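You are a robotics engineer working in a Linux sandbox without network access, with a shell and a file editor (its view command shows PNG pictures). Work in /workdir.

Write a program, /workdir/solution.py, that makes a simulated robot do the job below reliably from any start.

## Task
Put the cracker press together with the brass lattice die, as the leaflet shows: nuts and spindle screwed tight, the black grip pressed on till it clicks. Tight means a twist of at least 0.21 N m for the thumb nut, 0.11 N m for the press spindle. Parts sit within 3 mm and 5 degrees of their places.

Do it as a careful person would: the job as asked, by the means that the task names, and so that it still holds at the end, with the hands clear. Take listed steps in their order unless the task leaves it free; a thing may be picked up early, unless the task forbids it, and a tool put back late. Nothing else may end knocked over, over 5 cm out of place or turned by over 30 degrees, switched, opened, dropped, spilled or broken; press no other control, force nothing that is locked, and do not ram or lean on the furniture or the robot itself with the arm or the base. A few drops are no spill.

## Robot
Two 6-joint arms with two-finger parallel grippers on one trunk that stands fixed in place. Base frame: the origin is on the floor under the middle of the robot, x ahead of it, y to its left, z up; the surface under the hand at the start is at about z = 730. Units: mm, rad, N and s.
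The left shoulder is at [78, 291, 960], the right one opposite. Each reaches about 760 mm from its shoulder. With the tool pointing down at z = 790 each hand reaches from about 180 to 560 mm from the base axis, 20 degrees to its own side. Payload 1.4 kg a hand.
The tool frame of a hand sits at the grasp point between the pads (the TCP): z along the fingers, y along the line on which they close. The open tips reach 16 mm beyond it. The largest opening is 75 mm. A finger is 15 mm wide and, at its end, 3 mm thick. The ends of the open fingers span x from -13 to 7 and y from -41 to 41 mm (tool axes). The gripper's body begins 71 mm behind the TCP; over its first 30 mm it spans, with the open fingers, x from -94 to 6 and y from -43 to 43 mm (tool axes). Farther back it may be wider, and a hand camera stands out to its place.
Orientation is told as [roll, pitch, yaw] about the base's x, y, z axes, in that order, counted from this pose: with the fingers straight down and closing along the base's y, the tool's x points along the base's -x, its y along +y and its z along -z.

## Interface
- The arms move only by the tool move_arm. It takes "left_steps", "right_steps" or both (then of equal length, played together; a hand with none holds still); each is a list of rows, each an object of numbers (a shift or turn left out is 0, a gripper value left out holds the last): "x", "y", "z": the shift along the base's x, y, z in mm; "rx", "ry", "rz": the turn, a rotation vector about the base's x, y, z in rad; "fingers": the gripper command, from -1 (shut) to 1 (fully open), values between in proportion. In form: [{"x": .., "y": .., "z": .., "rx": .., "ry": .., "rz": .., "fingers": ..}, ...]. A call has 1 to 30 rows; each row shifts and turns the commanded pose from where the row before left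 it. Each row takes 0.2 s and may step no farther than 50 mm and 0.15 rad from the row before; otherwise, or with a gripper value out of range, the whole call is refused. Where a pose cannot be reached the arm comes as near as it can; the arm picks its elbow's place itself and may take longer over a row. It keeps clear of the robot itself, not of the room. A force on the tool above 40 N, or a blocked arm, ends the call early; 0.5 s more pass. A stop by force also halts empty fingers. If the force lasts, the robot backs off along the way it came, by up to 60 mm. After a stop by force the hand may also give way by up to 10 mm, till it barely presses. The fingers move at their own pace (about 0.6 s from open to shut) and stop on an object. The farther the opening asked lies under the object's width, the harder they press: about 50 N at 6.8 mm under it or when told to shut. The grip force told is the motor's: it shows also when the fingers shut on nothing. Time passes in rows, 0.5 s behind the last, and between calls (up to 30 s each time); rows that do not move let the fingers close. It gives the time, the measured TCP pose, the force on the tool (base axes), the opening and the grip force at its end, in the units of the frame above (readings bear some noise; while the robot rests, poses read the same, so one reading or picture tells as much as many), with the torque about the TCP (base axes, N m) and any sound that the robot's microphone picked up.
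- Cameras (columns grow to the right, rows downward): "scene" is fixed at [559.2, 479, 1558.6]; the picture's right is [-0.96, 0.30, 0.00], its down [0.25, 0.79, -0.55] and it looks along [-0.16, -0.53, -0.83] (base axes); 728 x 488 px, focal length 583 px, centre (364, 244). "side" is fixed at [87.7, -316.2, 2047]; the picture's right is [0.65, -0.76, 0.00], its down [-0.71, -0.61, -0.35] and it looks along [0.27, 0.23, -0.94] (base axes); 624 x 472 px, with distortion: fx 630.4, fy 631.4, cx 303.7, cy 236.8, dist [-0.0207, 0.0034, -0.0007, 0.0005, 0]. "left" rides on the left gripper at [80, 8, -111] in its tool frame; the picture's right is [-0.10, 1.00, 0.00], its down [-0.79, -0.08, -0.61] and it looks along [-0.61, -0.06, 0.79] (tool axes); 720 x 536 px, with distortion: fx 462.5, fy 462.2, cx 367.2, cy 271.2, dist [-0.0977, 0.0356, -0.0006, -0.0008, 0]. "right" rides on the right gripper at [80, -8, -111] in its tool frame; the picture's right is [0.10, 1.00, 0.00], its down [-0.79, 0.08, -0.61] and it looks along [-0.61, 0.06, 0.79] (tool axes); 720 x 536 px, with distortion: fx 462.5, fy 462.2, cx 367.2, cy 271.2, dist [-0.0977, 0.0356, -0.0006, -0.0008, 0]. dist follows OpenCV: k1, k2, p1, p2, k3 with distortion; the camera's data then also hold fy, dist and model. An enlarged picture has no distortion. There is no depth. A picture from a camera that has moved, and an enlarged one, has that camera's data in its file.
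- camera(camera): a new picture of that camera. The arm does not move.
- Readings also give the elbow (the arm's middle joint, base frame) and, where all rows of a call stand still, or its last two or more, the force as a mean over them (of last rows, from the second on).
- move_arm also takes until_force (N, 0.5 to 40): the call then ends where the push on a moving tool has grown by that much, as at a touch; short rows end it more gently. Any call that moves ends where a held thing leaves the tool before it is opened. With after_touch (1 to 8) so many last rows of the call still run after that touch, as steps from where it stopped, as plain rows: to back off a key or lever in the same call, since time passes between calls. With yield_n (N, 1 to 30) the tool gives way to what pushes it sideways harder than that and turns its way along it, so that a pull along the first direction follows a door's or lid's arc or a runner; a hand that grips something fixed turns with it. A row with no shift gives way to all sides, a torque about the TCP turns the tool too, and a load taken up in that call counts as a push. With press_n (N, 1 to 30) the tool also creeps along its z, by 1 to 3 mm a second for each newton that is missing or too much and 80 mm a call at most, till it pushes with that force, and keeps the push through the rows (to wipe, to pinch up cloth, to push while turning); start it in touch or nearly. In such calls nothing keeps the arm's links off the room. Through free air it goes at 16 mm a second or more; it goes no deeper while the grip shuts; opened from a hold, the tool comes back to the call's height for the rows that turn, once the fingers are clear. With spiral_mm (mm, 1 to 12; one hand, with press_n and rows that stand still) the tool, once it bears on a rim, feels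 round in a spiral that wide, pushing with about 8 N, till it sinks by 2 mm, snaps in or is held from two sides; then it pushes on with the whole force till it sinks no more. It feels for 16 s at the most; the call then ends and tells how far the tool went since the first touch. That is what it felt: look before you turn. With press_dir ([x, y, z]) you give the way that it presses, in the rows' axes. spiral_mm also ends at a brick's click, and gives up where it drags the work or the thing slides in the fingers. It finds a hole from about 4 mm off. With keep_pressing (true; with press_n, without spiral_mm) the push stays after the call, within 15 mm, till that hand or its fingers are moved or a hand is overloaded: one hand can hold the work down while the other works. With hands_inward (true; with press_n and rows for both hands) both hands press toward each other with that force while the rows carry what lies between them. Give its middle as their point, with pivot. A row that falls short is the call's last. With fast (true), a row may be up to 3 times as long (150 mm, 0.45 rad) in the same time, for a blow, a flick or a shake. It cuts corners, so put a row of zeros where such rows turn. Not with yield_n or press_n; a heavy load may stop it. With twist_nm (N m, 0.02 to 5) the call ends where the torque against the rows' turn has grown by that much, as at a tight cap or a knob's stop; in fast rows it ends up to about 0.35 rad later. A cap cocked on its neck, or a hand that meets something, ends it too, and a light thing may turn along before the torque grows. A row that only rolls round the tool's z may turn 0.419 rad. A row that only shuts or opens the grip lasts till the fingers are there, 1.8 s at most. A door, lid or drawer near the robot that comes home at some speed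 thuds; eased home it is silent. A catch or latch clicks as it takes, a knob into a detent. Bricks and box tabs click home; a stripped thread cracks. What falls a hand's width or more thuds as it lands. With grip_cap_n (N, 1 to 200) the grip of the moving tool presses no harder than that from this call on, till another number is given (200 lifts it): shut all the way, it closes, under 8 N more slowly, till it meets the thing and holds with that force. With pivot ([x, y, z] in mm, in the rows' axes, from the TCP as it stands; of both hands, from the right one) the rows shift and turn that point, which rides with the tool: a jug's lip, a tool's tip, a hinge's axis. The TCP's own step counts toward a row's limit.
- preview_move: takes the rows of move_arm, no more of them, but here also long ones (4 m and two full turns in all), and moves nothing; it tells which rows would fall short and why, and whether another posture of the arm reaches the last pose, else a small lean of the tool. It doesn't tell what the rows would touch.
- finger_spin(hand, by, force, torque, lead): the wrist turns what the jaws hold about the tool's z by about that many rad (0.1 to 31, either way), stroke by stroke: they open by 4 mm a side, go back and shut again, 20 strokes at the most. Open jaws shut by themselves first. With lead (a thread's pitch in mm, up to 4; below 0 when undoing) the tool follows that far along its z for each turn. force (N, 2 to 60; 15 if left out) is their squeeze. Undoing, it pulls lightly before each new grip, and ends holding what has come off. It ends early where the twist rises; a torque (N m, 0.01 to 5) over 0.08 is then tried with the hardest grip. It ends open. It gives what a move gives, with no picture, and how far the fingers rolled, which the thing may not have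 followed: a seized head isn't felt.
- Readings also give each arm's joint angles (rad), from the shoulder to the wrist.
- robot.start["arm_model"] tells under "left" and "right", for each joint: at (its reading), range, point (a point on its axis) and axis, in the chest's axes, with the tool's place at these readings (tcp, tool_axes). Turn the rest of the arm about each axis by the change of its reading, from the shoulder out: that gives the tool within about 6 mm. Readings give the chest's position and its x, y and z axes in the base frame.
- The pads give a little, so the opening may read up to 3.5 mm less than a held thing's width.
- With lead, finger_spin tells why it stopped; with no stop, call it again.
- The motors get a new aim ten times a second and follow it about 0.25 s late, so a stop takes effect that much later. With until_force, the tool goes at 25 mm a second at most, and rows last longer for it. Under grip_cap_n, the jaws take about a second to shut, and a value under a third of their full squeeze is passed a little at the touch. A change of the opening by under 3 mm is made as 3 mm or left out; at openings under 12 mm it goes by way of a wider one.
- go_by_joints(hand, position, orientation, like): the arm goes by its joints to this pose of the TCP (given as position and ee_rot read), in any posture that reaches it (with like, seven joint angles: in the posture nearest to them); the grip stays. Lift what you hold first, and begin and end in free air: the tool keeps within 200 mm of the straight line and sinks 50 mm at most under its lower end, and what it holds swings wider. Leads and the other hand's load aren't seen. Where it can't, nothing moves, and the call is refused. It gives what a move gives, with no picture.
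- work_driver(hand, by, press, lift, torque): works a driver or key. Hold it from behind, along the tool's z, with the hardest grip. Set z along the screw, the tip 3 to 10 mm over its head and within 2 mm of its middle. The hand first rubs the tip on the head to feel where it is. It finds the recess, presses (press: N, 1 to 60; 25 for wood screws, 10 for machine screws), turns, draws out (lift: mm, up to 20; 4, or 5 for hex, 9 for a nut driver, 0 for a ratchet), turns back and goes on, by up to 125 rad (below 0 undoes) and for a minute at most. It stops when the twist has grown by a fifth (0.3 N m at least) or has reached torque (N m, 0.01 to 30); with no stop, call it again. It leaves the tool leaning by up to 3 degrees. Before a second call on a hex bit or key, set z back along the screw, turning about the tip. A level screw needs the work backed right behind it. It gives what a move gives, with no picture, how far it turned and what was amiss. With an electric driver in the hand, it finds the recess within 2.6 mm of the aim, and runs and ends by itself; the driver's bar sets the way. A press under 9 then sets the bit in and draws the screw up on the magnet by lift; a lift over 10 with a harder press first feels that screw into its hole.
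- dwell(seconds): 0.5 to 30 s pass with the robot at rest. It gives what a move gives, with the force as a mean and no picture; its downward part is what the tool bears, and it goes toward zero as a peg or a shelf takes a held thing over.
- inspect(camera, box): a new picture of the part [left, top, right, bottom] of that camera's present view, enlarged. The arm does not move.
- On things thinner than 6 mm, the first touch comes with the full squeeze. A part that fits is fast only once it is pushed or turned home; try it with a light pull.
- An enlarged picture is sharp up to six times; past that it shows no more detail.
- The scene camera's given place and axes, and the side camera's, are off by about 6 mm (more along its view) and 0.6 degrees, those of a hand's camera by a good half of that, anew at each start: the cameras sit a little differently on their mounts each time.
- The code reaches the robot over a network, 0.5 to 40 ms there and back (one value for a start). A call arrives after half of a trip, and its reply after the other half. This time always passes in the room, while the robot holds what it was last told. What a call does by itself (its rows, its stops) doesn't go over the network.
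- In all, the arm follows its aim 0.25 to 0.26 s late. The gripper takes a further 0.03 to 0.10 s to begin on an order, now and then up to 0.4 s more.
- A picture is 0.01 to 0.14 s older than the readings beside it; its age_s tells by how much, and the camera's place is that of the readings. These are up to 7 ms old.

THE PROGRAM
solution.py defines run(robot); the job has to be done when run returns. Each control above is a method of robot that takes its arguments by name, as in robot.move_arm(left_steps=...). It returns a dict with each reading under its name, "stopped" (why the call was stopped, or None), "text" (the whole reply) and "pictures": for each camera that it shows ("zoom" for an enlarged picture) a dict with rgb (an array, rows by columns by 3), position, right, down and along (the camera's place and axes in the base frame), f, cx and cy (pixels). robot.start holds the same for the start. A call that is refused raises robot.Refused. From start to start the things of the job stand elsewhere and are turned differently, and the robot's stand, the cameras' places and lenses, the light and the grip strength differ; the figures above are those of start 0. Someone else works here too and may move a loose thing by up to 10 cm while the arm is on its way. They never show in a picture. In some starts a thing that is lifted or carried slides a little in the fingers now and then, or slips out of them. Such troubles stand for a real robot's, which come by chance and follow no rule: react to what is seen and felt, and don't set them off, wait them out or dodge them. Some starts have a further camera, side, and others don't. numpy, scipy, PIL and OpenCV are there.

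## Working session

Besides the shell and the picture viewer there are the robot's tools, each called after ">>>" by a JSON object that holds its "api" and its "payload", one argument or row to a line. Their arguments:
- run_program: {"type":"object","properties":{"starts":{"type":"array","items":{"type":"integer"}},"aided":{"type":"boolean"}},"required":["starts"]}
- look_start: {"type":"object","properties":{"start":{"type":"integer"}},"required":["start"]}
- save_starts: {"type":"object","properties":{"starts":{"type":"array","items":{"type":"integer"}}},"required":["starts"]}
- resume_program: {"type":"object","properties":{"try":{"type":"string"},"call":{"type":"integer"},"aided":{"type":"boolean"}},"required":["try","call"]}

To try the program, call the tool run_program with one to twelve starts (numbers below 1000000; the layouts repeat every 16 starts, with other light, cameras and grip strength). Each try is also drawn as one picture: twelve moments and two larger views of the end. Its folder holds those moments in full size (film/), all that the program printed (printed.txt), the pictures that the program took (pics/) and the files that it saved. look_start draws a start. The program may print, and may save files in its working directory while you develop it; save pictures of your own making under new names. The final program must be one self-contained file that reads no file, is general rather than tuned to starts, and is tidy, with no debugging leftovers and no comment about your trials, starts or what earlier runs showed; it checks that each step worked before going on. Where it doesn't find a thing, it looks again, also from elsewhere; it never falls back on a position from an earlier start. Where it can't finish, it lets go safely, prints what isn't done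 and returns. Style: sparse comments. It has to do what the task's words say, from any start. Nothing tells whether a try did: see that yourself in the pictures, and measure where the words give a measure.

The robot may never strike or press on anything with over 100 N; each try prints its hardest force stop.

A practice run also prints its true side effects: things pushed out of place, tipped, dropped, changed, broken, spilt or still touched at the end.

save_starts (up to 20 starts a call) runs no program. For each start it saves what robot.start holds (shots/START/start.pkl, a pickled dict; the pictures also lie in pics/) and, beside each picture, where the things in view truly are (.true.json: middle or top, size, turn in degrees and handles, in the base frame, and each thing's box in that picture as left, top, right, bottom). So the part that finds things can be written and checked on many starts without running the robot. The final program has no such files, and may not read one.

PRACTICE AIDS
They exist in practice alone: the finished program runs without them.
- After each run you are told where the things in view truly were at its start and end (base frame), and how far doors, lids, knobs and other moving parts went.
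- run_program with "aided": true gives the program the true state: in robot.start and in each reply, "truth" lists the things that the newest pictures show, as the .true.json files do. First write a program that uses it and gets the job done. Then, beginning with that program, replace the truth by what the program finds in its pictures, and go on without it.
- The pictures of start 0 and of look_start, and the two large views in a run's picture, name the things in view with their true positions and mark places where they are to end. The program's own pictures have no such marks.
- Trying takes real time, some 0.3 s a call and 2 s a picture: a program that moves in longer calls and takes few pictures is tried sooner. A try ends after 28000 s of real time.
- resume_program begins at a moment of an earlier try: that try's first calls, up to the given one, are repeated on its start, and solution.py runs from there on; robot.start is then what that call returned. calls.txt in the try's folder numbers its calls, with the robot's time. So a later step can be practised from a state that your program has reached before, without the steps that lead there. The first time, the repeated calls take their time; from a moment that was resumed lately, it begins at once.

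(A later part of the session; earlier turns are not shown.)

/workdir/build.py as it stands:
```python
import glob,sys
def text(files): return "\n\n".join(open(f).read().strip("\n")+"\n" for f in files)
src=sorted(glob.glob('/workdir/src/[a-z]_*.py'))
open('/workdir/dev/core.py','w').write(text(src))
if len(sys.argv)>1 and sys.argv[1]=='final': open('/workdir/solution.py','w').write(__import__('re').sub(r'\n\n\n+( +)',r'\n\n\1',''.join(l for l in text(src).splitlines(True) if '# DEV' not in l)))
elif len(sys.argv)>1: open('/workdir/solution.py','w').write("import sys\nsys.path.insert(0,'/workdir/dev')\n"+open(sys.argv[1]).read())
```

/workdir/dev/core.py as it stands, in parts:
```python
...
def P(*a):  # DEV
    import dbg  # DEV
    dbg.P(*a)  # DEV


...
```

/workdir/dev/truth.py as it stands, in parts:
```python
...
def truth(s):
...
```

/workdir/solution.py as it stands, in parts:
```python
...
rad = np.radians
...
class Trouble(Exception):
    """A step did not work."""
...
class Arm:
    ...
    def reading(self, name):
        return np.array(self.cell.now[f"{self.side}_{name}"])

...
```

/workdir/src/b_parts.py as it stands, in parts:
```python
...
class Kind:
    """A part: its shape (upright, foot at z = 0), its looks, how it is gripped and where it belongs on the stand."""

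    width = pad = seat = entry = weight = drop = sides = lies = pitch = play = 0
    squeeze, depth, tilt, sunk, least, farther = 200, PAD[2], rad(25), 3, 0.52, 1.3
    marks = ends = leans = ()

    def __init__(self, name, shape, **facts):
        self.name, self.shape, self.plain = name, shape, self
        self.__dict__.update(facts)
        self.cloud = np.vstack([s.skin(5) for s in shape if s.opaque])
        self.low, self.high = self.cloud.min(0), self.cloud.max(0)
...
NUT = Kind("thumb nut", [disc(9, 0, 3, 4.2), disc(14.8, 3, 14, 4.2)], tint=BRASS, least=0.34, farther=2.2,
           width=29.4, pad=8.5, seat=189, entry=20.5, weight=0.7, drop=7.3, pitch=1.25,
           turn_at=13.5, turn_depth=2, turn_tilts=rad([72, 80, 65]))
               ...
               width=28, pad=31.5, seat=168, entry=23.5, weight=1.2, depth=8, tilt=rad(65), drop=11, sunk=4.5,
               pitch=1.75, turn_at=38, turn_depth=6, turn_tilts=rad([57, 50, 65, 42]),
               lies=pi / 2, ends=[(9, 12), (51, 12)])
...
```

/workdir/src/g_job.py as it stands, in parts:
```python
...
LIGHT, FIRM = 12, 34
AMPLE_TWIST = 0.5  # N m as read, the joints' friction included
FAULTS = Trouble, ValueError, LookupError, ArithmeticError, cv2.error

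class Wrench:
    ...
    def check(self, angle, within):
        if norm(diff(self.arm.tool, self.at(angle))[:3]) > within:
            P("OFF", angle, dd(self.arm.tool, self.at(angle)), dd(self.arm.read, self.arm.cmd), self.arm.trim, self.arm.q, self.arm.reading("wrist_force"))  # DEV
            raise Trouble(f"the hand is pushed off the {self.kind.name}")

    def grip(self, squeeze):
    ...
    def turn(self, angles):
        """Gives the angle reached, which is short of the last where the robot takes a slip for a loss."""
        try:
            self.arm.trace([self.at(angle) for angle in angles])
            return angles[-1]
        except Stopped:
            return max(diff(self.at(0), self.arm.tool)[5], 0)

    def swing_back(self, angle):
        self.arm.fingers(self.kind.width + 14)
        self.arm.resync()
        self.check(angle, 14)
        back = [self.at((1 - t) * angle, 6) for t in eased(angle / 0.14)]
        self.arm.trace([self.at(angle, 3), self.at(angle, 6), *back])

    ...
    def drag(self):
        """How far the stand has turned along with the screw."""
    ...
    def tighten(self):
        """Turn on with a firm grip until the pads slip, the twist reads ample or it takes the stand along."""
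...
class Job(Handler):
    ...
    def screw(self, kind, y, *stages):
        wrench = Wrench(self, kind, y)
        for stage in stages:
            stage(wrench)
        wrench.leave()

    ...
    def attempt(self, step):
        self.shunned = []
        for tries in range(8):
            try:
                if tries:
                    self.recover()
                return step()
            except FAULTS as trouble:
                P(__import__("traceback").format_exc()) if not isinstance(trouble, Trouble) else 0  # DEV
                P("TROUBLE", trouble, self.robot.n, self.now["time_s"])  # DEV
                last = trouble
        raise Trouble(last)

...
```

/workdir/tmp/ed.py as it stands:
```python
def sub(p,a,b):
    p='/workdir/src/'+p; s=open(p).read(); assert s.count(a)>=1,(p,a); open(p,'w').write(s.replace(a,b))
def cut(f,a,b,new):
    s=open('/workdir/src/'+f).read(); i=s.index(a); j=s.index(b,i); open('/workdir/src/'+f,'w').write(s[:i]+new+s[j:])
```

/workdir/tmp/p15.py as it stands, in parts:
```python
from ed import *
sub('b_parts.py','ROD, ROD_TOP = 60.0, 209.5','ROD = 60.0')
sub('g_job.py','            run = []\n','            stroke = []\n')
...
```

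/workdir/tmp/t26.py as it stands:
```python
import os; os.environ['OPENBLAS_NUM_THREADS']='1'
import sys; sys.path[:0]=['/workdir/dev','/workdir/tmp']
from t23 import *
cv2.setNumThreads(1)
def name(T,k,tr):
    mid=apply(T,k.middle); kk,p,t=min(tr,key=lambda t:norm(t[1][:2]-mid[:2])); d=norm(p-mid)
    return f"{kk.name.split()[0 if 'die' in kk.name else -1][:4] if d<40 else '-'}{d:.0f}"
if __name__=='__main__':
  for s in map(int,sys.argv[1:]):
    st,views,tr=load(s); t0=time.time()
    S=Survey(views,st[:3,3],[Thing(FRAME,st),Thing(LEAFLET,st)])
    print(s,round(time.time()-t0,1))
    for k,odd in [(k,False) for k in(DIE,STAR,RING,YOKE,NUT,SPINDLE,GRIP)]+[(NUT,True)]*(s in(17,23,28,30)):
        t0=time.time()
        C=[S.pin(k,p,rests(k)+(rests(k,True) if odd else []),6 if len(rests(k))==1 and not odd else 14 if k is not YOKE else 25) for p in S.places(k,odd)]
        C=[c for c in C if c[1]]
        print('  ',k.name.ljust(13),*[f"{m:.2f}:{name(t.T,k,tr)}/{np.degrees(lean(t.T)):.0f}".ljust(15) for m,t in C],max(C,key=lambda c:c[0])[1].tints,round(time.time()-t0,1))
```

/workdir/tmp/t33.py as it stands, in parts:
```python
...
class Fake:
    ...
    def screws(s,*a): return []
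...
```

>>> {"api": "run_program", "payload": {
  "starts": [96,97,98,99,101,102,103,105,106,107,109,111]
}}

```text
start 96: the program ran to its end; ended at 2047 s after 1231 calls; force stops 0; side effects: none; picture: runs/053_start96/film.png
truly, at the start (base frame, mm): lattice die middle [470.0, 151.0, 759.0], turned -80.0 degrees; sealing ring middle [377.0, 47.0, 746.0], turned -108.0 degrees; press barrel middle [562.0, 120.0, 782.0], turned 165.0 degrees; piston middle [482.0, 56.0, 767.0], turned -55.0 degrees; barrel collar middle [560.0, 209.0, 749.0], turned 80.0 degrees; press yoke middle [355.0, -85.0, 748.0], turned -90.0 degrees; thumb nut middle [582.0, -108.0, 749.0], turned 52.0 degrees; thumb nut middle [326.0, -324.0, 749.0], turned 76.0 degrees; press spindle middle [598.0, -206.0, 756.0], turned -47.0 degrees; hand grip middle [404.0, -342.0, 757.0], turned -16.0 degrees; press stand middle [485.0, -75.0, 847.0], turned -90.0 degrees; plywood work board middle [570.0, -75.0, 747.0], turned -90.0 degrees; star die middle [350.0, 165.0, 759.0], turned -90.0 degrees
truly, at the end (base frame, mm): lattice die middle [484.0, -76.0, 823.0], turned -117.0 degrees; sealing ring middle [484.0, -75.0, 826.0], turned -162.0 degrees; press barrel middle [484.0, -76.0, 870.0], turned 135.0 degrees; piston middle [485.0, -75.0, 865.0], turned -71.0 degrees; barrel collar middle [485.0, -74.0, 911.0], turned 42.0 degrees; press yoke middle [485.0, -76.0, 925.0], turned 90.0 degrees; thumb nut middle [484.0, -135.0, 938.0], turned -47.0 degrees; thumb nut middle [485.0, -15.0, 938.0], turned 132.0 degrees; press spindle middle [485.0, -76.0, 938.0], turned -162.0 degrees; hand grip middle [485.0, -76.0, 968.0], turned 22.0 degrees; star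 die middle [350.0, 165.0, 759.0], turned -90.0 degrees; orange t-shirt middle [560.0, -528.0, 752.0], its own corners (two of the hem, then the upper outer ends) [[583.0, -579.0, 733.0], [554.0, -524.0, 732.0], [622.0, -496.0, 731.0], [445.0, -572.0, 731.0]], the middle of its top edge [525.0, -483.0, 732.0], 22% lying open

start 97: the program ran to its end; ended at 1860 s after 1087 calls; force stops 0; side effects: none; picture: runs/053_start97/film.png
truly, at the start (base frame, mm): lattice die middle [441.0, 287.0, 759.0], turned -16.0 degrees; sealing ring middle [312.0, 172.0, 746.0], turned -26.0 degrees; press barrel middle [565.0, 175.0, 782.0], turned -90.0 degrees; piston middle [465.0, 175.0, 767.0], turned -90.0 degrees; barrel collar middle [585.0, 260.0, 749.0], turned -157.0 degrees; press yoke middle [368.0, 43.0, 748.0], turned 82.0 degrees; thumb nut middle [336.0, -88.0, 749.0], turned -148.0 degrees; thumb nut middle [325.0, -292.0, 740.0], turned 25.0 degrees; press spindle middle [404.0, -225.0, 756.0], turned 158.0 degrees; hand grip middle [523.0, -277.0, 757.0], turned 40.0 degrees; press stand middle [485.0, 25.0, 847.0], turned -90.0 degrees; star die middle [350.0, 265.0, 759.0], turned -90.0 degrees; plywood work board middle [570.0, 25.0, 747.0], turned -90.0 degrees
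truly, at the end (base frame, mm): lattice die middle [484.0, 25.0, 823.0], turned -15.0 degrees; sealing ring middle [484.0, 26.0, 826.0], turned -4.0 degrees; press barrel middle [484.0, 25.0, 870.0], turned -135.0 degrees; piston middle [485.0, 24.0, 865.0], turned -105.0 degrees; barrel collar middle [485.0, 25.0, 911.0], turned 165.0 degrees; press yoke middle [485.0, 25.0, 925.0], turned 90.0 degrees; thumb nut middle [485.0, 85.0, 938.0], turned -94.0 degrees; thumb nut middle [484.0, -35.0, 938.0], turned 56.0 degrees; press spindle middle [485.0, 25.0, 938.0], turned -161.0 degrees; hand grip middle [485.0, 25.0, 968.0], turned 75.0 degrees; star die middle [350.0, 265.0, 759.0], turned -90.0 degrees; orange t-shirt middle [560.0, -428.0, 752.0], its own corners (two of the hem, then the upper outer ends) [[583.0, -479.0, 733.0], [554.0, -424.0, 732.0], [622.0, -396.0, 731.0], [445.0, -472.0, 731.0]], the middle of its top edge [525.0, -383.0, 732.0], 22% lying open; folded teal t-shirt middle [443.0, -727.0, 761.0], turned -89.0 degrees; folded teal t-shirt middle [454.0, -734.0, 740.0], turned -91.0 degrees

start 98: the program ran to its end; ended at 2238 s after 1272 calls; force stops 0; side effects: none; picture: runs/053_start98/film.png
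truly, at the start (base frame, mm): lattice die middle [465.0, 222.0, 759.0], turned 168.0 degrees; sealing ring middle [384.0, 89.0, 746.0], turned 100.0 degrees; press barrel middle [579.0, 178.0, 782.0], turned 55.0 degrees; piston middle [485.0, 111.0, 767.0], turned -19.0 degrees; barrel collar middle [582.0, 267.0, 749.0], turned 6.0 degrees; press yoke middle [355.0, -35.0, 748.0], turned -90.0 degrees; thumb nut middle [367.0, -286.0, 749.0], turned 60.0 degrees; thumb nut middle [605.0, -114.0, 749.0], turned -8.0 degrees; press spindle middle [540.0, -278.0, 756.0], turned -15.0 degrees; hand grip middle [441.0, -156.0, 757.0], turned -12.0 degrees; press stand middle [485.0, -25.0, 847.0], turned -90.0 degrees; plywood work board middle [570.0, -25.0, 747.0], turned -90.0 degrees; star die middle [350.0, 215.0, 759.0], turned -90.0 degrees
truly, at the end (base frame, mm): lattice die middle [484.0, -24.0, 823.0], turned 164.0 degrees; sealing ring middle [484.0, -24.0, 826.0], turned 40.0 degrees; press barrel middle [484.0, -24.0, 870.0], turned -3.0 degrees; piston middle [485.0, -23.0, 865.0], turned -34.0 degrees; barrel collar middle [484.0, -24.0, 911.0], turned -39.0 degrees; press yoke middle [485.0, -25.0, 925.0], turned -90.0 degrees; thumb nut middle [484.0, -85.0, 938.0], turned -10.0 degrees; thumb nut middle [485.0, 35.0, 938.0], turned 81.0 degrees; press spindle middle [485.0, -25.0, 938.0], turned -117.0 degrees; hand grip middle [485.0, -25.0, 968.0], turned -15.0 degrees; star die middle [350.0, 215.0, 759.0], turned -90.0 degrees; orange t-shirt middle [560.0, -478.0, 752.0], its own corners (two of the hem, then the upper outer ends) [[583.0, -529.0, 733.0], [554.0, -474.0, 732.0], [622.0, -446.0, 731.0], [445.0, -522.0, 731.0]], the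 middle of its top edge [525.0, -433.0, 732.0], 22% lying open

start 99: the program ran to its end; ended at 1906 s after 1133 calls; force stops 0; side effects: none; picture: runs/053_start99/film.png
truly, at the start (base frame, mm): lattice die middle [474.0, 311.0, 759.0], turned -90.0 degrees; sealing ring middle [311.0, 147.0, 746.0], turned -28.0 degrees; press barrel middle [590.0, 93.0, 782.0], turned 94.0 degrees; piston middle [390.0, 150.0, 767.0], turned 84.0 degrees; barrel collar middle [540.0, 174.0, 749.0], turned 2.0 degrees; press yoke middle [330.0, 8.0, 748.0], turned 80.0 degrees; thumb nut middle [335.0, -163.0, 749.0], turned -136.0 degrees; thumb nut middle [598.0, -14.0, 749.0], turned -80.0 degrees; press spindle middle [410.0, -134.0, 756.0], turned -112.0 degrees; hand grip middle [526.0, -136.0, 757.0], turned 102.0 degrees; star die middle [350.0, 265.0, 759.0], turned -90.0 degrees; press stand middle [485.0, 25.0, 847.0], turned -90.0 degrees; plywood work board middle [570.0, 25.0, 747.0], turned -90.0 degrees
truly, at the end (base frame, mm): lattice die middle [485.0, 25.0, 823.0], turned -102.0 degrees; sealing ring middle [486.0, 25.0, 826.0], turned -8.0 degrees; press barrel middle [486.0, 25.0, 870.0], turned 121.0 degrees; piston middle [486.0, 24.0, 865.0], turned 73.0 degrees; barrel collar middle [485.0, 24.0, 911.0], turned -8.0 degrees; press yoke middle [486.0, 25.0, 925.0], turned 89.0 degrees; thumb nut middle [486.0, 85.0, 938.0], turned -45.0 degrees; thumb nut middle [485.0, -35.0, 938.0], turned 139.0 degrees; press spindle middle [486.0, 25.0, 938.0], turned 174.0 degrees; hand grip middle [486.0, 25.0, 968.0], turned 120.0 degrees; star die middle [350.0, 265.0, 759.0], turned -90.0 degrees; orange t-shirt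 middle [560.0, -428.0, 752.0], its own corners (two of the hem, then the upper outer ends) [[583.0, -479.0, 733.0], [554.0, -424.0, 732.0], [622.0, -396.0, 731.0], [445.0, -472.0, 731.0]], the middle of its top edge [525.0, -383.0, 732.0], 22% lying open; folded teal t-shirt middle [443.0, -727.0, 761.0], turned -89.0 degrees; folded teal t-shirt middle [454.0, -734.0, 740.0], turned -91.0 degrees

start 101: the program ran to its end; ended at 1951 s after 1137 calls; force stops 0; side effects: none; picture: runs/053_start101/film.png
truly, at the start (base frame, mm): lattice die middle [310.0, 83.0, 759.0], turned 35.0 degrees; sealing ring middle [477.0, -170.0, 746.0], turned 101.0 degrees; press barrel middle [585.0, 71.0, 782.0], turned 3.0 degrees; piston middle [465.0, 125.0, 767.0], turned -90.0 degrees; barrel collar middle [567.0, 152.0, 749.0], turned 51.0 degrees; press yoke middle [342.0, -56.0, 748.0], turned 79.0 degrees; thumb nut middle [482.0, -238.0, 749.0], turned 178.0 degrees; thumb nut middle [606.0, -273.0, 749.0], turned -70.0 degrees; press spindle middle [409.0, -143.0, 756.0], turned -5.0 degrees; hand grip middle [459.0, -316.0, 757.0], turned -49.0 degrees; star die middle [350.0, 215.0, 759.0], turned -90.0 degrees; press stand middle [485.0, -25.0, 847.0], turned -90.0 degrees; orange t-shirt middle [560.0, -478.0, 752.0], its own corners (two of the hem, then the upper outer ends) [[583.0, -529.0, 733.0], [554.0, -474.0, 732.0], [622.0, -446.0, 731.0], [445.0, -522.0, 731.0]], the middle of its top edge [525.0, -433.0, 732.0], 22% lying open; plywood work board middle [570.0, -25.0, 747.0], turned -90.0 degrees; folded teal t-shirt middle [443.0, -777.0, 761.0], turned -89.0 degrees; folded teal t-shirt middle [454.0, -784.0, 740.0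], turned -91.0 degrees
truly, at the end (base frame, mm): lattice die middle [484.0, -25.0, 823.0], turned -18.0 degrees; sealing ring middle [484.0, -26.0, 826.0], turned 93.0 degrees; press barrel middle [484.0, -25.0, 870.0], turned 26.0 degrees; piston middle [485.0, -24.0, 865.0], turned -104.0 degrees; barrel collar middle [485.0, -25.0, 911.0], turned 29.0 degrees; press yoke middle [484.0, -26.0, 925.0], turned 89.0 degrees; thumb nut middle [484.0, -85.0, 938.0], turned 106.0 degrees; thumb nut middle [485.0, 35.0, 938.0], turned 15.0 degrees; press spindle middle [484.0, -26.0, 938.0], turned 159.0 degrees; hand grip middle [484.0, -26.0, 968.0], turned -12.0 degrees; star die middle [350.0, 215.0, 759.0], turned -90.0 degrees; orange t-shirt middle [560.0, -478.0, 752.0], its own corners (two of the hem, then the upper outer ends) [[583.0, -529.0, 733.0], [554.0, -474.0, 732.0], [622.0, -446.0, 731.0], [445.0, -522.0, 731.0]], the middle of its top edge [525.0, -433.0, 732.0], 22% lying open

start 102: the program ran to its end; ended at 2000 s after 1208 calls; force stops 0; side effects: none; picture: runs/053_start102/film.png
truly, at the start (base frame, mm): lattice die middle [479.0, 271.0, 759.0], turned 84.0 degrees; sealing ring middle [351.0, -10.0, 746.0], turned 19.0 degrees; press barrel middle [503.0, 168.0, 782.0], turned 125.0 degrees; piston middle [371.0, 166.0, 767.0], turned -35.0 degrees; barrel collar middle [616.0, 321.0, 749.0], turned -112.0 degrees; press yoke middle [517.0, -210.0, 748.0], turned -8.0 degrees; thumb nut middle [507.0, -275.0, 749.0], turned 103.0 degrees; thumb nut middle [297.0, -225.0, 749.0], turned -103.0 degrees; press spindle middle [409.0, -213.0, 756.0], turned -171.0 degrees; hand grip middle [589.0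, -37.0, 757.0], turned -88.0 degrees; star die middle [350.0, 265.0, 759.0], turned -90.0 degrees; press stand middle [485.0, 25.0, 847.0], turned -90.0 degrees; plywood work board middle [570.0, 25.0, 747.0], turned -90.0 degrees
truly, at the end (base frame, mm): lattice die middle [484.0, 26.0, 823.0], turned 82.0 degrees; sealing ring middle [484.0, 26.0, 826.0], turned 72.0 degrees; press barrel middle [484.0, 26.0, 870.0], turned 87.0 degrees; piston middle [483.0, 26.0, 865.0], turned -48.0 degrees; barrel collar middle [485.0, 27.0, 911.0], turned -157.0 degrees; press yoke middle [485.0, 24.0, 925.0], turned 90.0 degrees; thumb nut middle [484.0, -35.0, 938.0], turned 67.0 degrees; thumb nut middle [485.0, 85.0, 938.0], turned -20.0 degrees; press spindle middle [485.0, 24.0, 938.0], turned -162.0 degrees; hand grip middle [485.0, 24.0, 968.0], turned -136.0 degrees; star die middle [350.0, 265.0, 759.0], turned -90.0 degrees; orange t-shirt middle [560.0, -428.0, 752.0], its own corners (two of the hem, then the upper outer ends) [[583.0, -479.0, 733.0], [554.0, -424.0, 732.0], [622.0, -396.0, 731.0], [445.0, -472.0, 731.0]], the middle of its top edge [525.0, -383.0, 732.0], 22% lying open; folded teal t-shirt middle [443.0, -727.0, 761.0], turned -89.0 degrees; folded teal t-shirt middle [454.0, -734.0, 740.0], turned -91.0 degrees

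start 103: the program ran to its end; ended at 2365 s after 1382 calls; force stops 0; side effects: none; picture: runs/053_start103/film.png
truly, at the start (base frame, mm): lattice die middle [495.0, 165.0, 759.0], turned -90.0 degrees; sealing ring middle [366.0, -212.0, 746.0], turned -155.0 degrees; press barrel middle [615.0, 75.0, 782.0], turned -90.0 degrees; piston middle [515.0, 75.0, 767.0], turned -90.0 degrees; barrel collar middle [601.0, 200.0, 749.0], turned 28.0 degrees; press yoke middle [362.0, -68.0, 748.0], turned 79.0 degrees; thumb nut middle [451.0, -342.0, 749.0], turned -108.0 degrees; thumb nut middle [383.0, -390.0, 743.0], turned -172.0 degrees; press spindle middle [523.0, -264.0, 756.0], turned -131.0 degrees; hand grip middle [519.0, -342.0, 757.0], turned -63.0 degrees; star die middle [400.0, 165.0, 759.0], turned -90.0 degrees; press stand middle [535.0, -75.0, 847.0], turned -90.0 degrees; plywood work board middle [620.0, -75.0, 747.0], turned -90.0 degrees
truly, at the end (base frame, mm): lattice die middle [534.0, -75.0, 823.0], turned -135.0 degrees; sealing ring middle [534.0, -75.0, 826.0], turned -177.0 degrees; press barrel middle [534.0, -75.0, 870.0], turned -82.0 degrees; piston middle [534.0, -74.0, 865.0], turned -105.0 degrees; barrel collar middle [534.0, -74.0, 911.0], turned 46.0 degrees; press yoke middle [535.0, -76.0, 925.0], turned 89.0 degrees; thumb nut middle [535.0, -15.0, 938.0], turned -56.0 degrees; thumb nut middle [534.0, -135.0, 938.0], turned -152.0 degrees; press spindle middle [535.0, -76.0, 938.0], turned -168.0 degrees; hand grip middle [535.0, -76.0, 968.0], turned -29.0 degrees; star die middle [400.0, 165.0, 759.0], turned -90.0 degrees; orange t-shirt middle [610.0, -528.0, 752.0], its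 own corners (two of the hem, then the upper outer ends) [[633.0, -579.0, 733.0], [604.0, -524.0, 732.0], [672.0, -496.0, 731.0], [495.0, -572.0, 731.0]], the middle of its top edge [575.0, -483.0, 732.0], 22% lying open

start 105: the program ran to its end; ended at 2096 s after 1186 calls; force stops 0; side effects: none; picture: runs/053_start105/film.png
truly, at the start (base frame, mm): lattice die middle [490.0, 169.0, 759.0], turned 95.0 degrees; sealing ring middle [332.0, 45.0, 746.0], turned 114.0 degrees; press barrel middle [589.0, 72.0, 782.0], turned -10.0 degrees; piston middle [464.0, 97.0, 767.0], turned 162.0 degrees; barrel collar middle [587.0, 193.0, 749.0], turned 123.0 degrees; press yoke middle [349.0, -100.0, 748.0], turned -40.0 degrees; thumb nut middle [605.0, -298.0, 749.0], turned -90.0 degrees; thumb nut middle [339.0, -349.0, 749.0], turned -10.0 degrees; press spindle middle [478.0, -361.0, 756.0], turned 171.0 degrees; hand grip middle [440.0, -297.0, 757.0], turned 29.0 degrees; star die middle [350.0, 165.0, 759.0], turned -90.0 degrees; orange t-shirt middle [560.0, -528.0, 752.0], its own corners (two of the hem, then the upper outer ends) [[583.0, -579.0, 733.0], [554.0, -524.0, 732.0], [622.0, -496.0, 731.0], [445.0, -572.0, 731.0]], the middle of its top edge [525.0, -483.0, 732.0], 22% lying open
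truly, at the end (base frame, mm): lattice die middle [484.0, -76.0, 823.0], turned 56.0 degrees; sealing ring middle [484.0, -76.0, 826.0], turned 61.0 degrees; press barrel middle [485.0, -75.0, 870.0], turned 4.0 degrees; piston middle [486.0, -76.0, 865.0], turned 147.0 degrees; barrel collar middle [484.0, -76.0, 911.0], turned 84.0 degrees; press yoke middle [485.0, -76.0, 925.0], turned 90.0 degrees; thumb nut middle [485.0, -15.0, 938.0], turned 4.0 degrees; thumb nut middle [484.0, -135.0, 938.0], turned -88.0 degrees; press spindle middle [485.0, -76.0, 938.0], turned -169.0 degrees; hand grip middle [485.0, -76.0, 968.0], turned 60.0 degrees; star die middle [350.0, 165.0, 759.0], turned -90.0 degrees; orange t-shirt middle [560.0, -528.0, 752.0], its own corners (two of the hem, then the upper outer ends) [[583.0, -579.0, 733.0], [554.0, -524.0, 732.0], [622.0, -496.0, 731.0], [445.0, -572.0, 731.0]], the middle of its top edge [525.0, -483.0, 732.0], 22% lying open

start 106: the program ran to its end; ended at 1975 s after 1164 calls; force stops 0; side effects: none; picture: runs/053_start106/film.png
truly, at the start (base frame, mm): lattice die middle [432.0, 212.0, 759.0], turned -46.0 degrees; sealing ring middle [365.0, 70.0, 746.0], turned -90.0 degrees; press barrel middle [565.0, 75.0, 782.0], turned -90.0 degrees; piston middle [473.0, 109.0, 767.0], turned -11.0 degrees; barrel collar middle [632.0, 217.0, 749.0], turned -33.0 degrees; press yoke middle [355.0, -85.0, 748.0], turned -90.0 degrees; thumb nut middle [313.0, -298.0, 749.0], turned -58.0 degrees; thumb nut middle [589.0, -148.0, 749.0], turned 3.0 degrees; press spindle middle [307.0, -147.0, 756.0], turned 86.0 degrees; hand grip middle [464.0, -257.0, 757.0], turned -5.0 degrees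; press stand middle [485.0, -75.0, 847.0], turned -90.0 degrees; plywood work board middle [570.0, -75.0, 747.0], turned -90.0 degrees; star die middle [350.0, 165.0, 759.0], turned -90.0 degrees; leaflet middle [734.0, -75.0, 875.0], turned -90.0 degrees
truly, at the end (base frame, mm): lattice die middle [484.0, -75.0, 823.0], turned -91.0 degrees; sealing ring middle [483.0, -75.0, 826.0], turned -141.0 degrees; press barrel middle [483.0, -75.0, 870.0], turned -136.0 degrees; piston middle [483.0, -74.0, 865.0], turned -28.0 degrees; barrel collar middle [484.0, -75.0, 911.0], turned -77.0 degrees; press yoke middle [484.0, -75.0, 925.0], turned -90.0 degrees; thumb nut middle [484.0, -135.0, 938.0], turned -165.0 degrees; thumb nut middle [484.0, -15.0, 938.0], turned 102.0 degrees; press spindle middle [484.0, -75.0, 938.0], turned -139.0 degrees; hand grip middle [484.0, -76.0, 968.0], turned 21.0 degrees; star die middle [350.0, 165.0, 759.0], turned -90.0 degrees; orange t-shirt middle [560.0, -528.0, 752.0], its own corners (two of the hem, then the upper outer ends) [[583.0, -579.0, 733.0], [554.0, -524.0, 732.0], [622.0, -496.0, 731.0], [445.0, -572.0, 731.0]], the middle of its top edge [525.0, -483.0, 732.0], 22% lying open

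start 107: the program ran to its end; ended at 1895 s after 1112 calls; force stops 0; side effects: none; picture: runs/053_start107/film.png
truly, at the start (base frame, mm): lattice die middle [445.0, 265.0, 759.0], turned -90.0 degrees; sealing ring middle [365.0, 170.0, 746.0], turned -90.0 degrees; press barrel middle [565.0, 175.0, 782.0], turned -90.0 degrees; piston middle [473.0, 162.0, 767.0], turned 115.0 degrees; barrel collar middle [587.0, 65.0, 749.0], turned 77.0 degrees; press yoke middle [319.0, 48.0, 748.0], turned 71.0 degrees; thumb nut middle [352.0, -63.0, 749.0], turned 33.0 degrees; thumb nut middle [503.0, -210.0, 749.0], turned -11.0 degrees; press spindle middle [506.0, -278.0, 756.0], turned -145.0 degrees; hand grip middle [421.0, -104.0, 757.0], turned 86.0 degrees; star die middle [350.0, 265.0, 759.0], turned -90.0 degrees; press stand middle [485.0, 25.0, 847.0], turned -90.0 degrees; orange t-shirt middle [560.0, -428.0, 752.0], its own corners (two of the hem, then the upper outer ends) [[583.0, -479.0, 733.0], [554.0, -424.0, 732.0], [622.0, -396.0, 731.0], [445.0, -472.0, 731.0]], the middle of its top edge [525.0, -383.0, 732.0], 22% lying open; plywood work board middle [570.0, 25.0, 747.0], turned -90.0 degrees; folded teal t-shirt middle [443.0, -727.0, 761.0], turned -89.0 degrees; folded teal t-shirt middle [454.0, -734.0, 740.0], turned -91.0 degrees
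truly, at the end (base frame, mm): lattice die middle [485.0, 25.0, 823.0], turned -90.0 degrees; sealing ring middle [485.0, 26.0, 826.0], turned -68.0 degrees; press barrel middle [485.0, 25.0, 870.0], turned -135.0 degrees; piston middle [485.0, 24.0, 865.0], turned 106.0 degrees; barrel collar middle [486.0, 23.0, 911.0], turned 76.0 degrees; press yoke middle [485.0, 25.0, 925.0], turned 89.0 degrees; thumb nut middle [485.0, 85.0, 938.0], turned 107.0 degrees; thumb nut middle [484.0, -35.0, 938.0], turned -106.0 degrees; press spindle middle [485.0, 25.0, 938.0], turned -154.0 degrees; hand grip middle [485.0, 25.0, 968.0], turned 98.0 degrees; star die middle [350.0, 265.0, 759.0], turned -90.0 degrees; orange t-shirt middle [560.0, -428.0, 752.0], its own corners (two of the hem, then the upper outer ends) [[583.0, -479.0, 733.0], [554.0, -424.0, 732.0], [622.0, -396.0, 731.0], [445.0, -472.0, 731.0]], the middle of its top edge [525.0, -383.0, 732.0], 22% lying open; folded teal t-shirt middle [443.0, -727.0, 761.0], turned -89.0 degrees; folded teal t-shirt middle [454.0, -734.0, 740.0], turned -91.0 degrees

start 109: the program ran to its end; ended at 1962 s after 1128 calls; force stops 0; side effects: none; picture: runs/053_start109/film.png
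truly, at the start (base frame, mm): lattice die middle [453.0, 37.0, 759.0], turned -62.0 degrees; sealing ring middle [365.0, 20.0, 746.0], turned -90.0 degrees; press barrel middle [591.0, 22.0, 782.0], turned 76.0 degrees; piston middle [594.0, -181.0, 767.0], turned -84.0 degrees; barrel collar middle [576.0, 117.0, 749.0], turned -50.0 degrees; press yoke middle [355.0, -135.0, 748.0], turned -90.0 degrees; thumb nut middle [418.0, -247.0, 749.0], turned -58.0 degrees; thumb nut middle [339.0, -303.0, 749.0], turned -91.0 degrees; press spindle middle [529.0, -369.0, 756.0], turned 137.0 degrees; hand grip middle [329.0, -370.0, 757.0], turned 11.0 degrees; press stand middle [485.0, -125.0, 847.0], turned -90.0 degrees; plywood work board middle [570.0, -125.0, 747.0], turned -90.0 degrees; star die middle [350.0, 115.0, 759.0], turned -90.0 degrees
truly, at the end (base frame, mm): lattice die middle [485.0, -125.0, 823.0], turned -105.0 degrees; sealing ring middle [485.0, -125.0, 826.0], turned -134.0 degrees; press barrel middle [485.0, -125.0, 870.0], turned 71.0 degrees; piston middle [485.0, -125.0, 865.0], turned -82.0 degrees; barrel collar middle [484.0, -125.0, 911.0], turned -80.0 degrees; press yoke middle [485.0, -126.0, 925.0], turned 90.0 degrees; thumb nut middle [484.0, -65.0, 938.0], turned -32.0 degrees; thumb nut middle [484.0, -185.0, 938.0], turned -105.0 degrees; press spindle middle [485.0, -126.0, 938.0], turned -153.0 degrees; hand grip middle [485.0, -126.0, 968.0], turned 43.0 degrees; star die middle [350.0, 115.0, 759.0], turned -90.0 degrees; orange t-shirt middle [560.0, -578.0, 752.0], its own corners (two of the hem, then the upper outer ends) [[583.0, -629.0, 733.0], [554.0, -574.0, 732.0], [622.0, -546.0, 731.0], [445.0, -622.0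, 731.0]], the middle of its top edge [525.0, -533.0, 732.0], 22% lying open; press stand middle [484.0, -125.0, 847.0], turned -90.0 degrees

start 111: the program ran to its end; ended at 2054 s after 1223 calls; force stops 0; side effects: none; picture: runs/053_start111/film.png
truly, at the start (base frame, mm): lattice die middle [445.0, 215.0, 759.0], turned -90.0 degrees; sealing ring middle [389.0, 122.0, 746.0], turned -90.0 degrees; press barrel middle [590.0, 27.0, 782.0], turned -176.0 degrees; piston middle [469.0, -178.0, 767.0], turned -165.0 degrees; barrel collar middle [555.0, 149.0, 749.0], turned -8.0 degrees; press yoke middle [339.0, -16.0, 748.0], turned 123.0 degrees; thumb nut middle [312.0, -194.0, 749.0], turned -14.0 degrees; thumb nut middle [502.0, -242.0, 749.0], turned -86.0 degrees; press spindle middle [331.0, -140.0, 756.0], turned 17.0 degrees; hand grip middle [584.0, -240.0, 757.0], turned 101.0 degrees; star die middle [350.0, 215.0, 759.0], turned -90.0 degrees; press stand middle [485.0, -25.0, 847.0], turned -90.0 degrees; orange t-shirt middle [560.0, -478.0, 752.0], its own corners (two of the hem, then the upper outer ends) [[583.0, -529.0, 733.0], [554.0, -474.0, 732.0], [622.0, -446.0, 731.0], [445.0, -522.0, 731.0]], the middle of its top edge [525.0, -433.0, 732.0], 22% lying open; plywood work board middle [570.0, -25.0, 747.0], turned -90.0 degrees; folded teal t-shirt middle [443.0, -777.0, 761.0], turned -89.0 degrees; folded teal t-shirt middle [454.0, -784.0, 740.0], turned -91.0 degrees
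truly, at the end (base frame, mm): lattice die middle [484.0, -25.0, 823.0], turned -90.0 degrees; sealing ring middle [484.0, -26.0, 826.0], turned -143.0 degrees; press barrel middle [484.0, -25.0, 870.0], turned -138.0 degrees; piston middle [484.0, -25.0, 865.0], turned -150.0 degrees; barrel collar middle [484.0, -24.0, 911.0], turned -31.0 degrees; press yoke middle [485.0, -25.0, 925.0], turned 90.0 degrees; thumb nut middle [485.0, 35.0, 938.0], turned 155.0 degrees; thumb nut middle [484.0, -85.0, 937.0], turned 148.0 degrees; press spindle middle [485.0, -25.0, 938.0], turned 170.0 degrees; hand grip middle [485.0, -25.0, 968.0], turned 129.0 degrees; star die middle [350.0, 215.0, 759.0], turned -90.0 degrees; orange t-shirt middle [560.0, -478.0, 752.0], its own corners (two of the hem, then the upper outer ends) [[583.0, -529.0, 733.0], [554.0, -474.0, 732.0], [622.0, -446.0, 731.0], [445.0, -522.0, 731.0]], the middle of its top edge [525.0, -433.0, 732.0], 22% lying open
```

```bash
cd /workdir; ls runs/053_start98 | head; wc runs/053_start98/calls.txt; sed -n '600,604p' runs/053_start98/calls.txt | cut -c1-600; cat runs/053_*/printed.txt | head; du -sh runs; df -h . | tail -1
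```

```text
calls.txt
film
film.png
pics
printed.txt
solution.py
 1272  5088 27378 runs/053_start98/calls.txt
600 950.8 s move_arm
601 950.8 s camera
602 953.0 s move_arm
603 953.8 s move_arm
604 954.5 s move_arm
9.4G	runs
/dev/vda        252G   11G   71G  14% /
```

View /workdir/runs/053_start98/film.png

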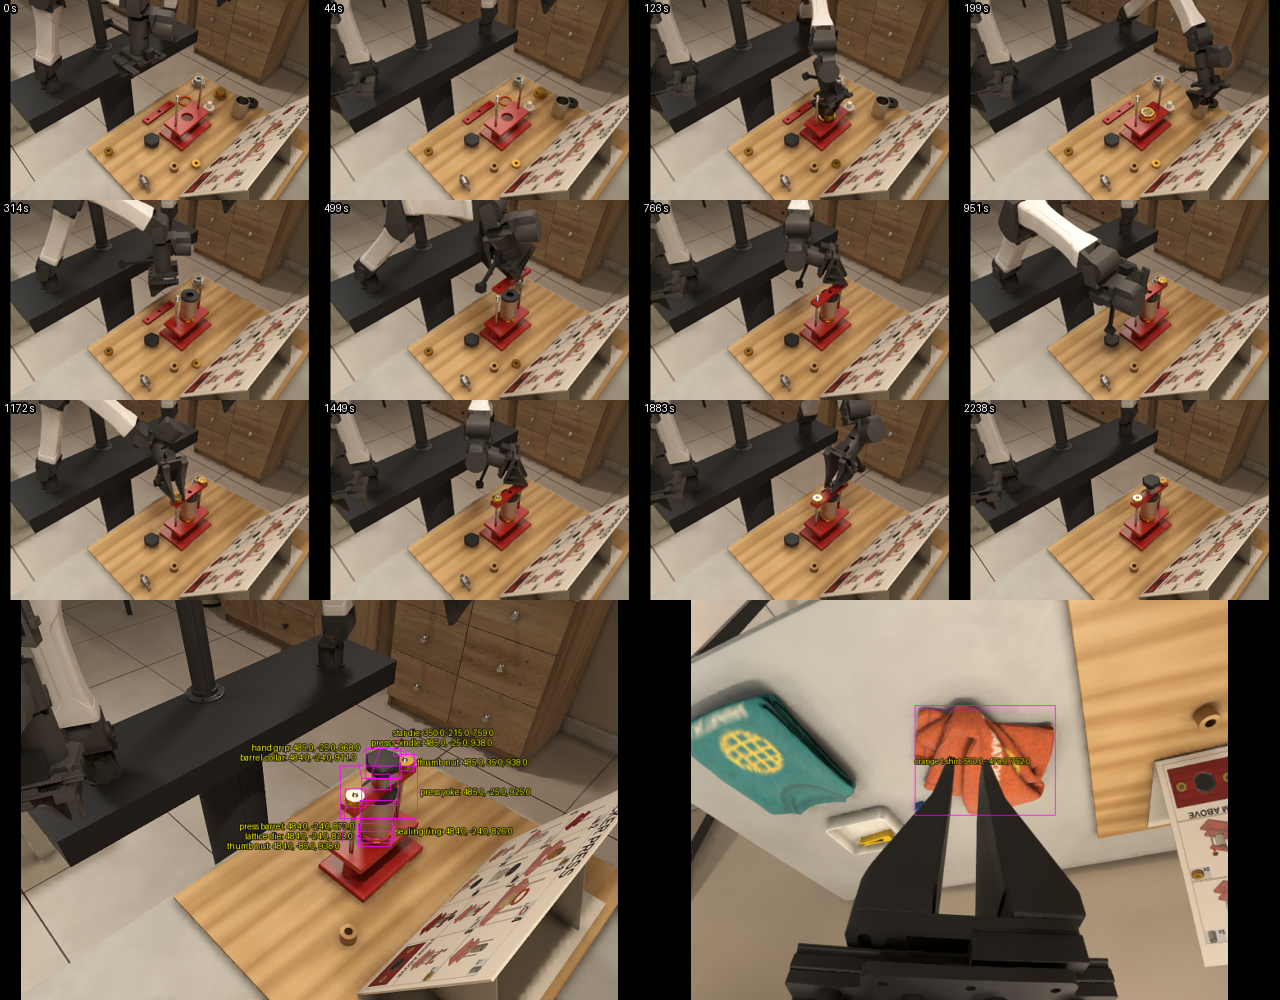

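```bash
cd /workdir; python3 - <<'E'
import glob,numpy as np
pk={'13':[],'14':[],'16':[]}
for f in sorted(glob.glob('runs/04[37]_*/log.txt')):
    rows=[]
    def fl():
        global rows
        if len(rows)>6 and step in pk: a=np.array(rows); pk[step].append(round(float((a[:,3]+a[:,4]).max()),2))
        rows=[]
    step=''
    for l in open(f):
        if l.startswith('    piece'): rows.append([float(x) for x in l.split('[')[0].split()[1:]])
        elif l.startswith('====='): fl(); step=l.split()[1]
        elif l.startswith('sweep'): fl()
    fl()
for k,v in pk.items(): print(k,sorted(v))
E
grep -n "heard" runs/04[37]_*/log.txt | head -3; grep -h "  press" runs/047_*/log.txt | grep -o "\['.*" | sort | uniq -c; grep -n "def tighten" -A16 src/g_job.py | cut -c1-140; sed -n 1,60p tmp/t33.py
```

```text
13 [0.34, 0.44, 0.44, 0.45, 0.45, 0.46, 0.47, 0.51, 0.52, 0.53, 0.56, 0.59, 0.63, 0.63, 0.64, 0.65, 0.68, 0.68, 0.74, 0.75, 0.84, 0.85, 0.89]
14 [0.34, 0.39, 0.43, 0.45, 0.47, 0.48, 0.48, 0.49, 0.49, 0.5, 0.5, 0.5, 0.51, 0.51, 0.52, 0.52, 0.54, 0.55, 0.55, 0.56, 0.63, 0.65]
16 [0.33, 0.4, 0.47, 0.49, 0.5, 0.51, 0.53, 0.53, 0.57, 0.58, 0.59, 0.6, 0.6, 0.6, 0.61, 0.61, 0.61, 0.62, 0.63, 0.66, 0.69, 0.72]
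     10 ['snap']
134:    def tighten(self):
135-        """Turn on with a firm grip until the pads slip, the twist reads ample or it takes the stand along."""
136-        angles = np.arange(0.16, self.span, 0.16)
137-        for _ in range(int(2 / angles[-1]) + 1):
138-            self.grip(FIRM)
139-            for angle in angles:
140-                self.check(self.turn([angle - 0.08, angle]), 12)
141-                drag = self.drag()
142-                P("    piece", round(angle, 2), self.arm.gap, self.arm.reading("gripper_force"), self.arm.reading("torque")[2], 0, *self
143-                if self.arm.reading("torque")[2] > AMPLE_TWIST or drag > rad(5):
144-                    return
145-            self.swing_back(angles[-1])
146-        if any("crack" in sound for sound in self.job.heard):
147-            raise Trouble(f"the {self.kind.name} has stripped its thread")
148-
149-
150-class Job(Handler):
from t26 import *
import dbg,core
dbg.P=lambda *a:0
class Fake:
    def __init__(s,st):
        s.start=pickle.load(open(f'/workdir/shots/{st%16}/start.pkl','rb')); s.n=0; s.t=0; s.bad=0
    Refused=KeyError
    def screws(s,*a): return []
    def move_arm(s,**k):
        out={'stopped':None}
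        for a in s.job.arms:
            rows=k.get(a.side+'_steps')
            if not rows: continue
            T=getattr(a,'sent',a.read)
            for r in rows:
                T=nudge(T,np.array([r.get(x,0) for x in 'x y z rx ry rz'.split()])); s.t+=.2
                if slack(a.chain.ik(T))<-0.005: s.bad+=1
                if 'fingers' in r: out[a.side+'_finger_gap']=max((r['fingers']+1)*37.5,s.width if r['fingers']<-.99 else 0)
            a.sent=T; T=a.chain.fk(a.goal); out[a.side+'_position']=T[:3,3]; out[a.side+'_joint angles']=np.insert(a.goal,2,0); out[a.side+'_ee_rot']=Rotation.from_matrix(T[:3,:3]@DOWN).as_euler('xyz'); s.t+=.5
        return out
class J(Job):
    def snap(s,*a): pass
    def stash(s,*a): pass
    def mark(s,*a): pass
    def grasp(s,arm,t,tool): s.robot.width=t.kind.width; super().grasp(arm,t,tool)
    def shunt(s,*a): print('[shunt',end='] '); return super().shunt(*a)
    def call(s,n,**k):
        r=super().call(n,**k); s.heard.append('snap'); return r
    def face(s,arm,target,heading,tilt,distance,thing=None):
        super().face(arm,target,heading,tilt,distance,thing); T=arm.tool
        if 0: print('[watch',np.degrees([atan2(T[1,2],T[0,2]),acos(-T[2,2])]).round(),round(norm(apply(T,CAMERA)-target)),end='] ')
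        if thing and s.sight(thing,apply(T,CAMERA))<.9: print('[sight',thing.kind.name,round(s.sight(thing,apply(T,CAMERA)),2),end='] ')
    def tour(s,arm,stops):
        v=super().tour(arm,stops)
        if len(v)<len(stops): print('[views',len(v),len(stops),end='] ')
        return v
_st=Wrench.grip
def grip(w,*a):
    w.job.robot.width=w.kind.width; return _st(w,*a)
Wrench.grip=grip
Fake.truth={}
_sw=Wrench.sweep
def sweep(w):
    r=_sw(w)
    if r[2]<1.8 or abs(acos(-r[1][2,2])-w.kind.turn_tilts[0])>.01: print('[sweep',w.kind.name[-3:],r[0].side,round(r[2],1),round(np.degrees(acos(-r[1][2,2]))),end='] ')
    return r
Wrench.sweep=sweep
def gbj(s,hand,**k):
    a=s.job.arms[hand=='right']; a.sent=a.read; return {'stopped':None}
Fake.go_by_joints=gbj
REAL=bool(os.environ.get('REAL'))
_loc,_pin=core.locate,Survey.pin
def loc(v,sh,T,cov,*a,**k):
    if REAL: _loc(v,sh,T,cov,*a,**k)
    return T,1,cov
def pin(s,k,poses,r):
    if REAL: _pin(s,k,poses,r)
    return Thing(k,poses[0],1)
core.locate=loc; Survey.pin=pin
if not REAL:
```

```bash
cd /workdir/tmp; cat > p16.py <<'E'
from ed import *
B,G='b_parts.py','g_job.py'
cut(G,'    def tighten(self):','\n\nclass Job','''    def tighten(self):
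        """Turn on until the twist is ample or the stand turns along, gripping harder where the pads slip too soon."""
        twist = 0.0
        for squeeze in range(FIRM, 51, 4):
            self.grip(squeeze)
            for angle in np.arange(0.16, self.span, 0.16):
                self.check(self.turn([angle - 0.08, angle]), 12)
                twist = max(twist, self.arm.reading("torque")[2] - FRICTION)
                P("    piece", round(angle, 2), self.arm.gap, self.arm.reading("gripper_force"), self.arm.reading("torque")[2], 0, *(self.drag(), self.note)[1], self.job.robot.truth.get("press stand", {}).get("yaw"), self.job.robot.screws(0)[1:])  # DEV
                if twist > AMPLE_TWIST or self.drag() > rad(5):
                    break
            if any("crack" in sound for sound in self.job.heard):
                raise Trouble(f"the {self.kind.name} has stripped its thread")
            if twist > self.kind.tight:
                print(f"The {self.kind.name} is tight at {twist:.2f} N m.")
                return
            self.swing_back(angle)
        raise Trouble(f"the {self.kind.name} does not get tight")
''')
sub(G,'''AMPLE_TWIST = 0.5  # N m as read, the joints' friction included
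''','''# Twists (N m): what the joints' friction may add to the reading, and what is enough for any screw.
FRICTION, AMPLE_TWIST = 0.2, 0.3
''')
sub(B,'lies = pitch = play = 0','lies = pitch = tight = play = 0')
sub(B,'drop=7.3, pitch=1.25,','drop=7.3, pitch=1.25, tight=0.21,')
sub(B,'pitch=1.75, turn_at=38','pitch=1.75, tight=0.11, turn_at=38')
sub(G,'''                last = trouble
''','''                print(f"Setback: {trouble}.")
                last = trouble
''')
E
python3 p16.py; cd ..; python3 build.py final; awk 'length>120{print FNR": "$0}' solution.py; python3 tmp/lint.py | grep -v shadow; sed -n 60,100p tmp/t33.py
```

```text
if not REAL:
    Survey.__init__=lambda *a:None; Arm.learn=lambda *a:1; Arm.doubt=lambda *a:0; Job.missed=lambda *a:False
def camera(s,camera):
    a=s.job.arms[camera=='right']; p=dict(s.start['pictures'][camera]); T=a.read@s.on[camera]
    p.update(position=T[:3,3],right=T[:3,0],down=T[:3,1],along=T[:3,2]); s.t+=.1; return {'pictures':{camera:p}}
Fake.camera=camera
def mk(s,seed=0):
    rng=np.random.default_rng(s+100*seed); (x0,y0),L,_=truth(s); f=Fake(s); j=J(f); f.job=j; f.on={a.side:inv(a.read)@View(f.start['pictures'][a.side]).T for a in j.arms}
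    e=np.r_[rng.normal(0,6,2),0]; st=shift(*e)@shift(x0,y0,742); j.stand=st; j.centre=st[:3,3]; j.fixed=[Thing(FRAME,st),Thing(LEAFLET,st)]
    for a in j.arms: a.x[OFFSET]=rng.normal(0,1,6)*ERROR_SIZE[OFFSET]; a.x[BASE]=e
    j.loose=[Thing(KN[t['name']],shift(*e)@truepose({'yaw':0,'tilt':0,**t})) for t in L if t['name'] in KN]+[Thing(SOCKET,st@shift(82,-151))]
    if s>=16:
        st,fixed,j.loose,_=pickle.load(open(sorted(glob.glob(f'/workdir/runs/0*_start{s}/s00*_survey.pkl'))[0],'rb'))
        j.stand=st; j.centre=st[:3,3]; j.fixed=fixed
        for a in j.arms: a.x[BASE]=st[:3,3]-(x0,y0,742)
    return j
if __name__=='__main__':
  for s in map(int,sys.argv[1:]):
    j=mk(s); t0=time.time(); print(s,end=' ')
    for name,step in list(j.steps())[1:]:
        try: step()
        except Trouble as e: print('FAIL',name,e,end=' '); break
        if j.robot.bad: print('[bad',name,j.robot.bad,end='] '); j.robot.bad=0
    else:
        try: [j.park(a) for a in j.arms]
        except Trouble as e: print('FAIL park',e)
    print(len(j.loose),'cpu',round(time.time()-t0),'sim',round(j.robot.t),flush=True)
```

```bash
cd /workdir/tmp; sed -i "s/out\[a.side+'_position'\]=T\[:3,3\];/out[a.side+'_torque']=[0,0,np.random.uniform(0,.44)]; out[a.side+'_position']=T[:3,3];/" t33.py; python3 t33.py 36 44 2>&1 | tail -12 | cut -c1-200; cd ..; python3 build.py final; cp solution.py tmp/final_v2.py
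```

```text
36 [shunt] The thumb nut is tight at 0.22 N m.
The thumb nut is tight at 0.23 N m.
The spindle is tight at 0.22 N m.
2 cpu 26 sim 1481
44 The thumb nut is tight at 0.24 N m.
The thumb nut is tight at 0.21 N m.
The spindle is tight at 0.16 N m.
2 cpu 19 sim 1452
```

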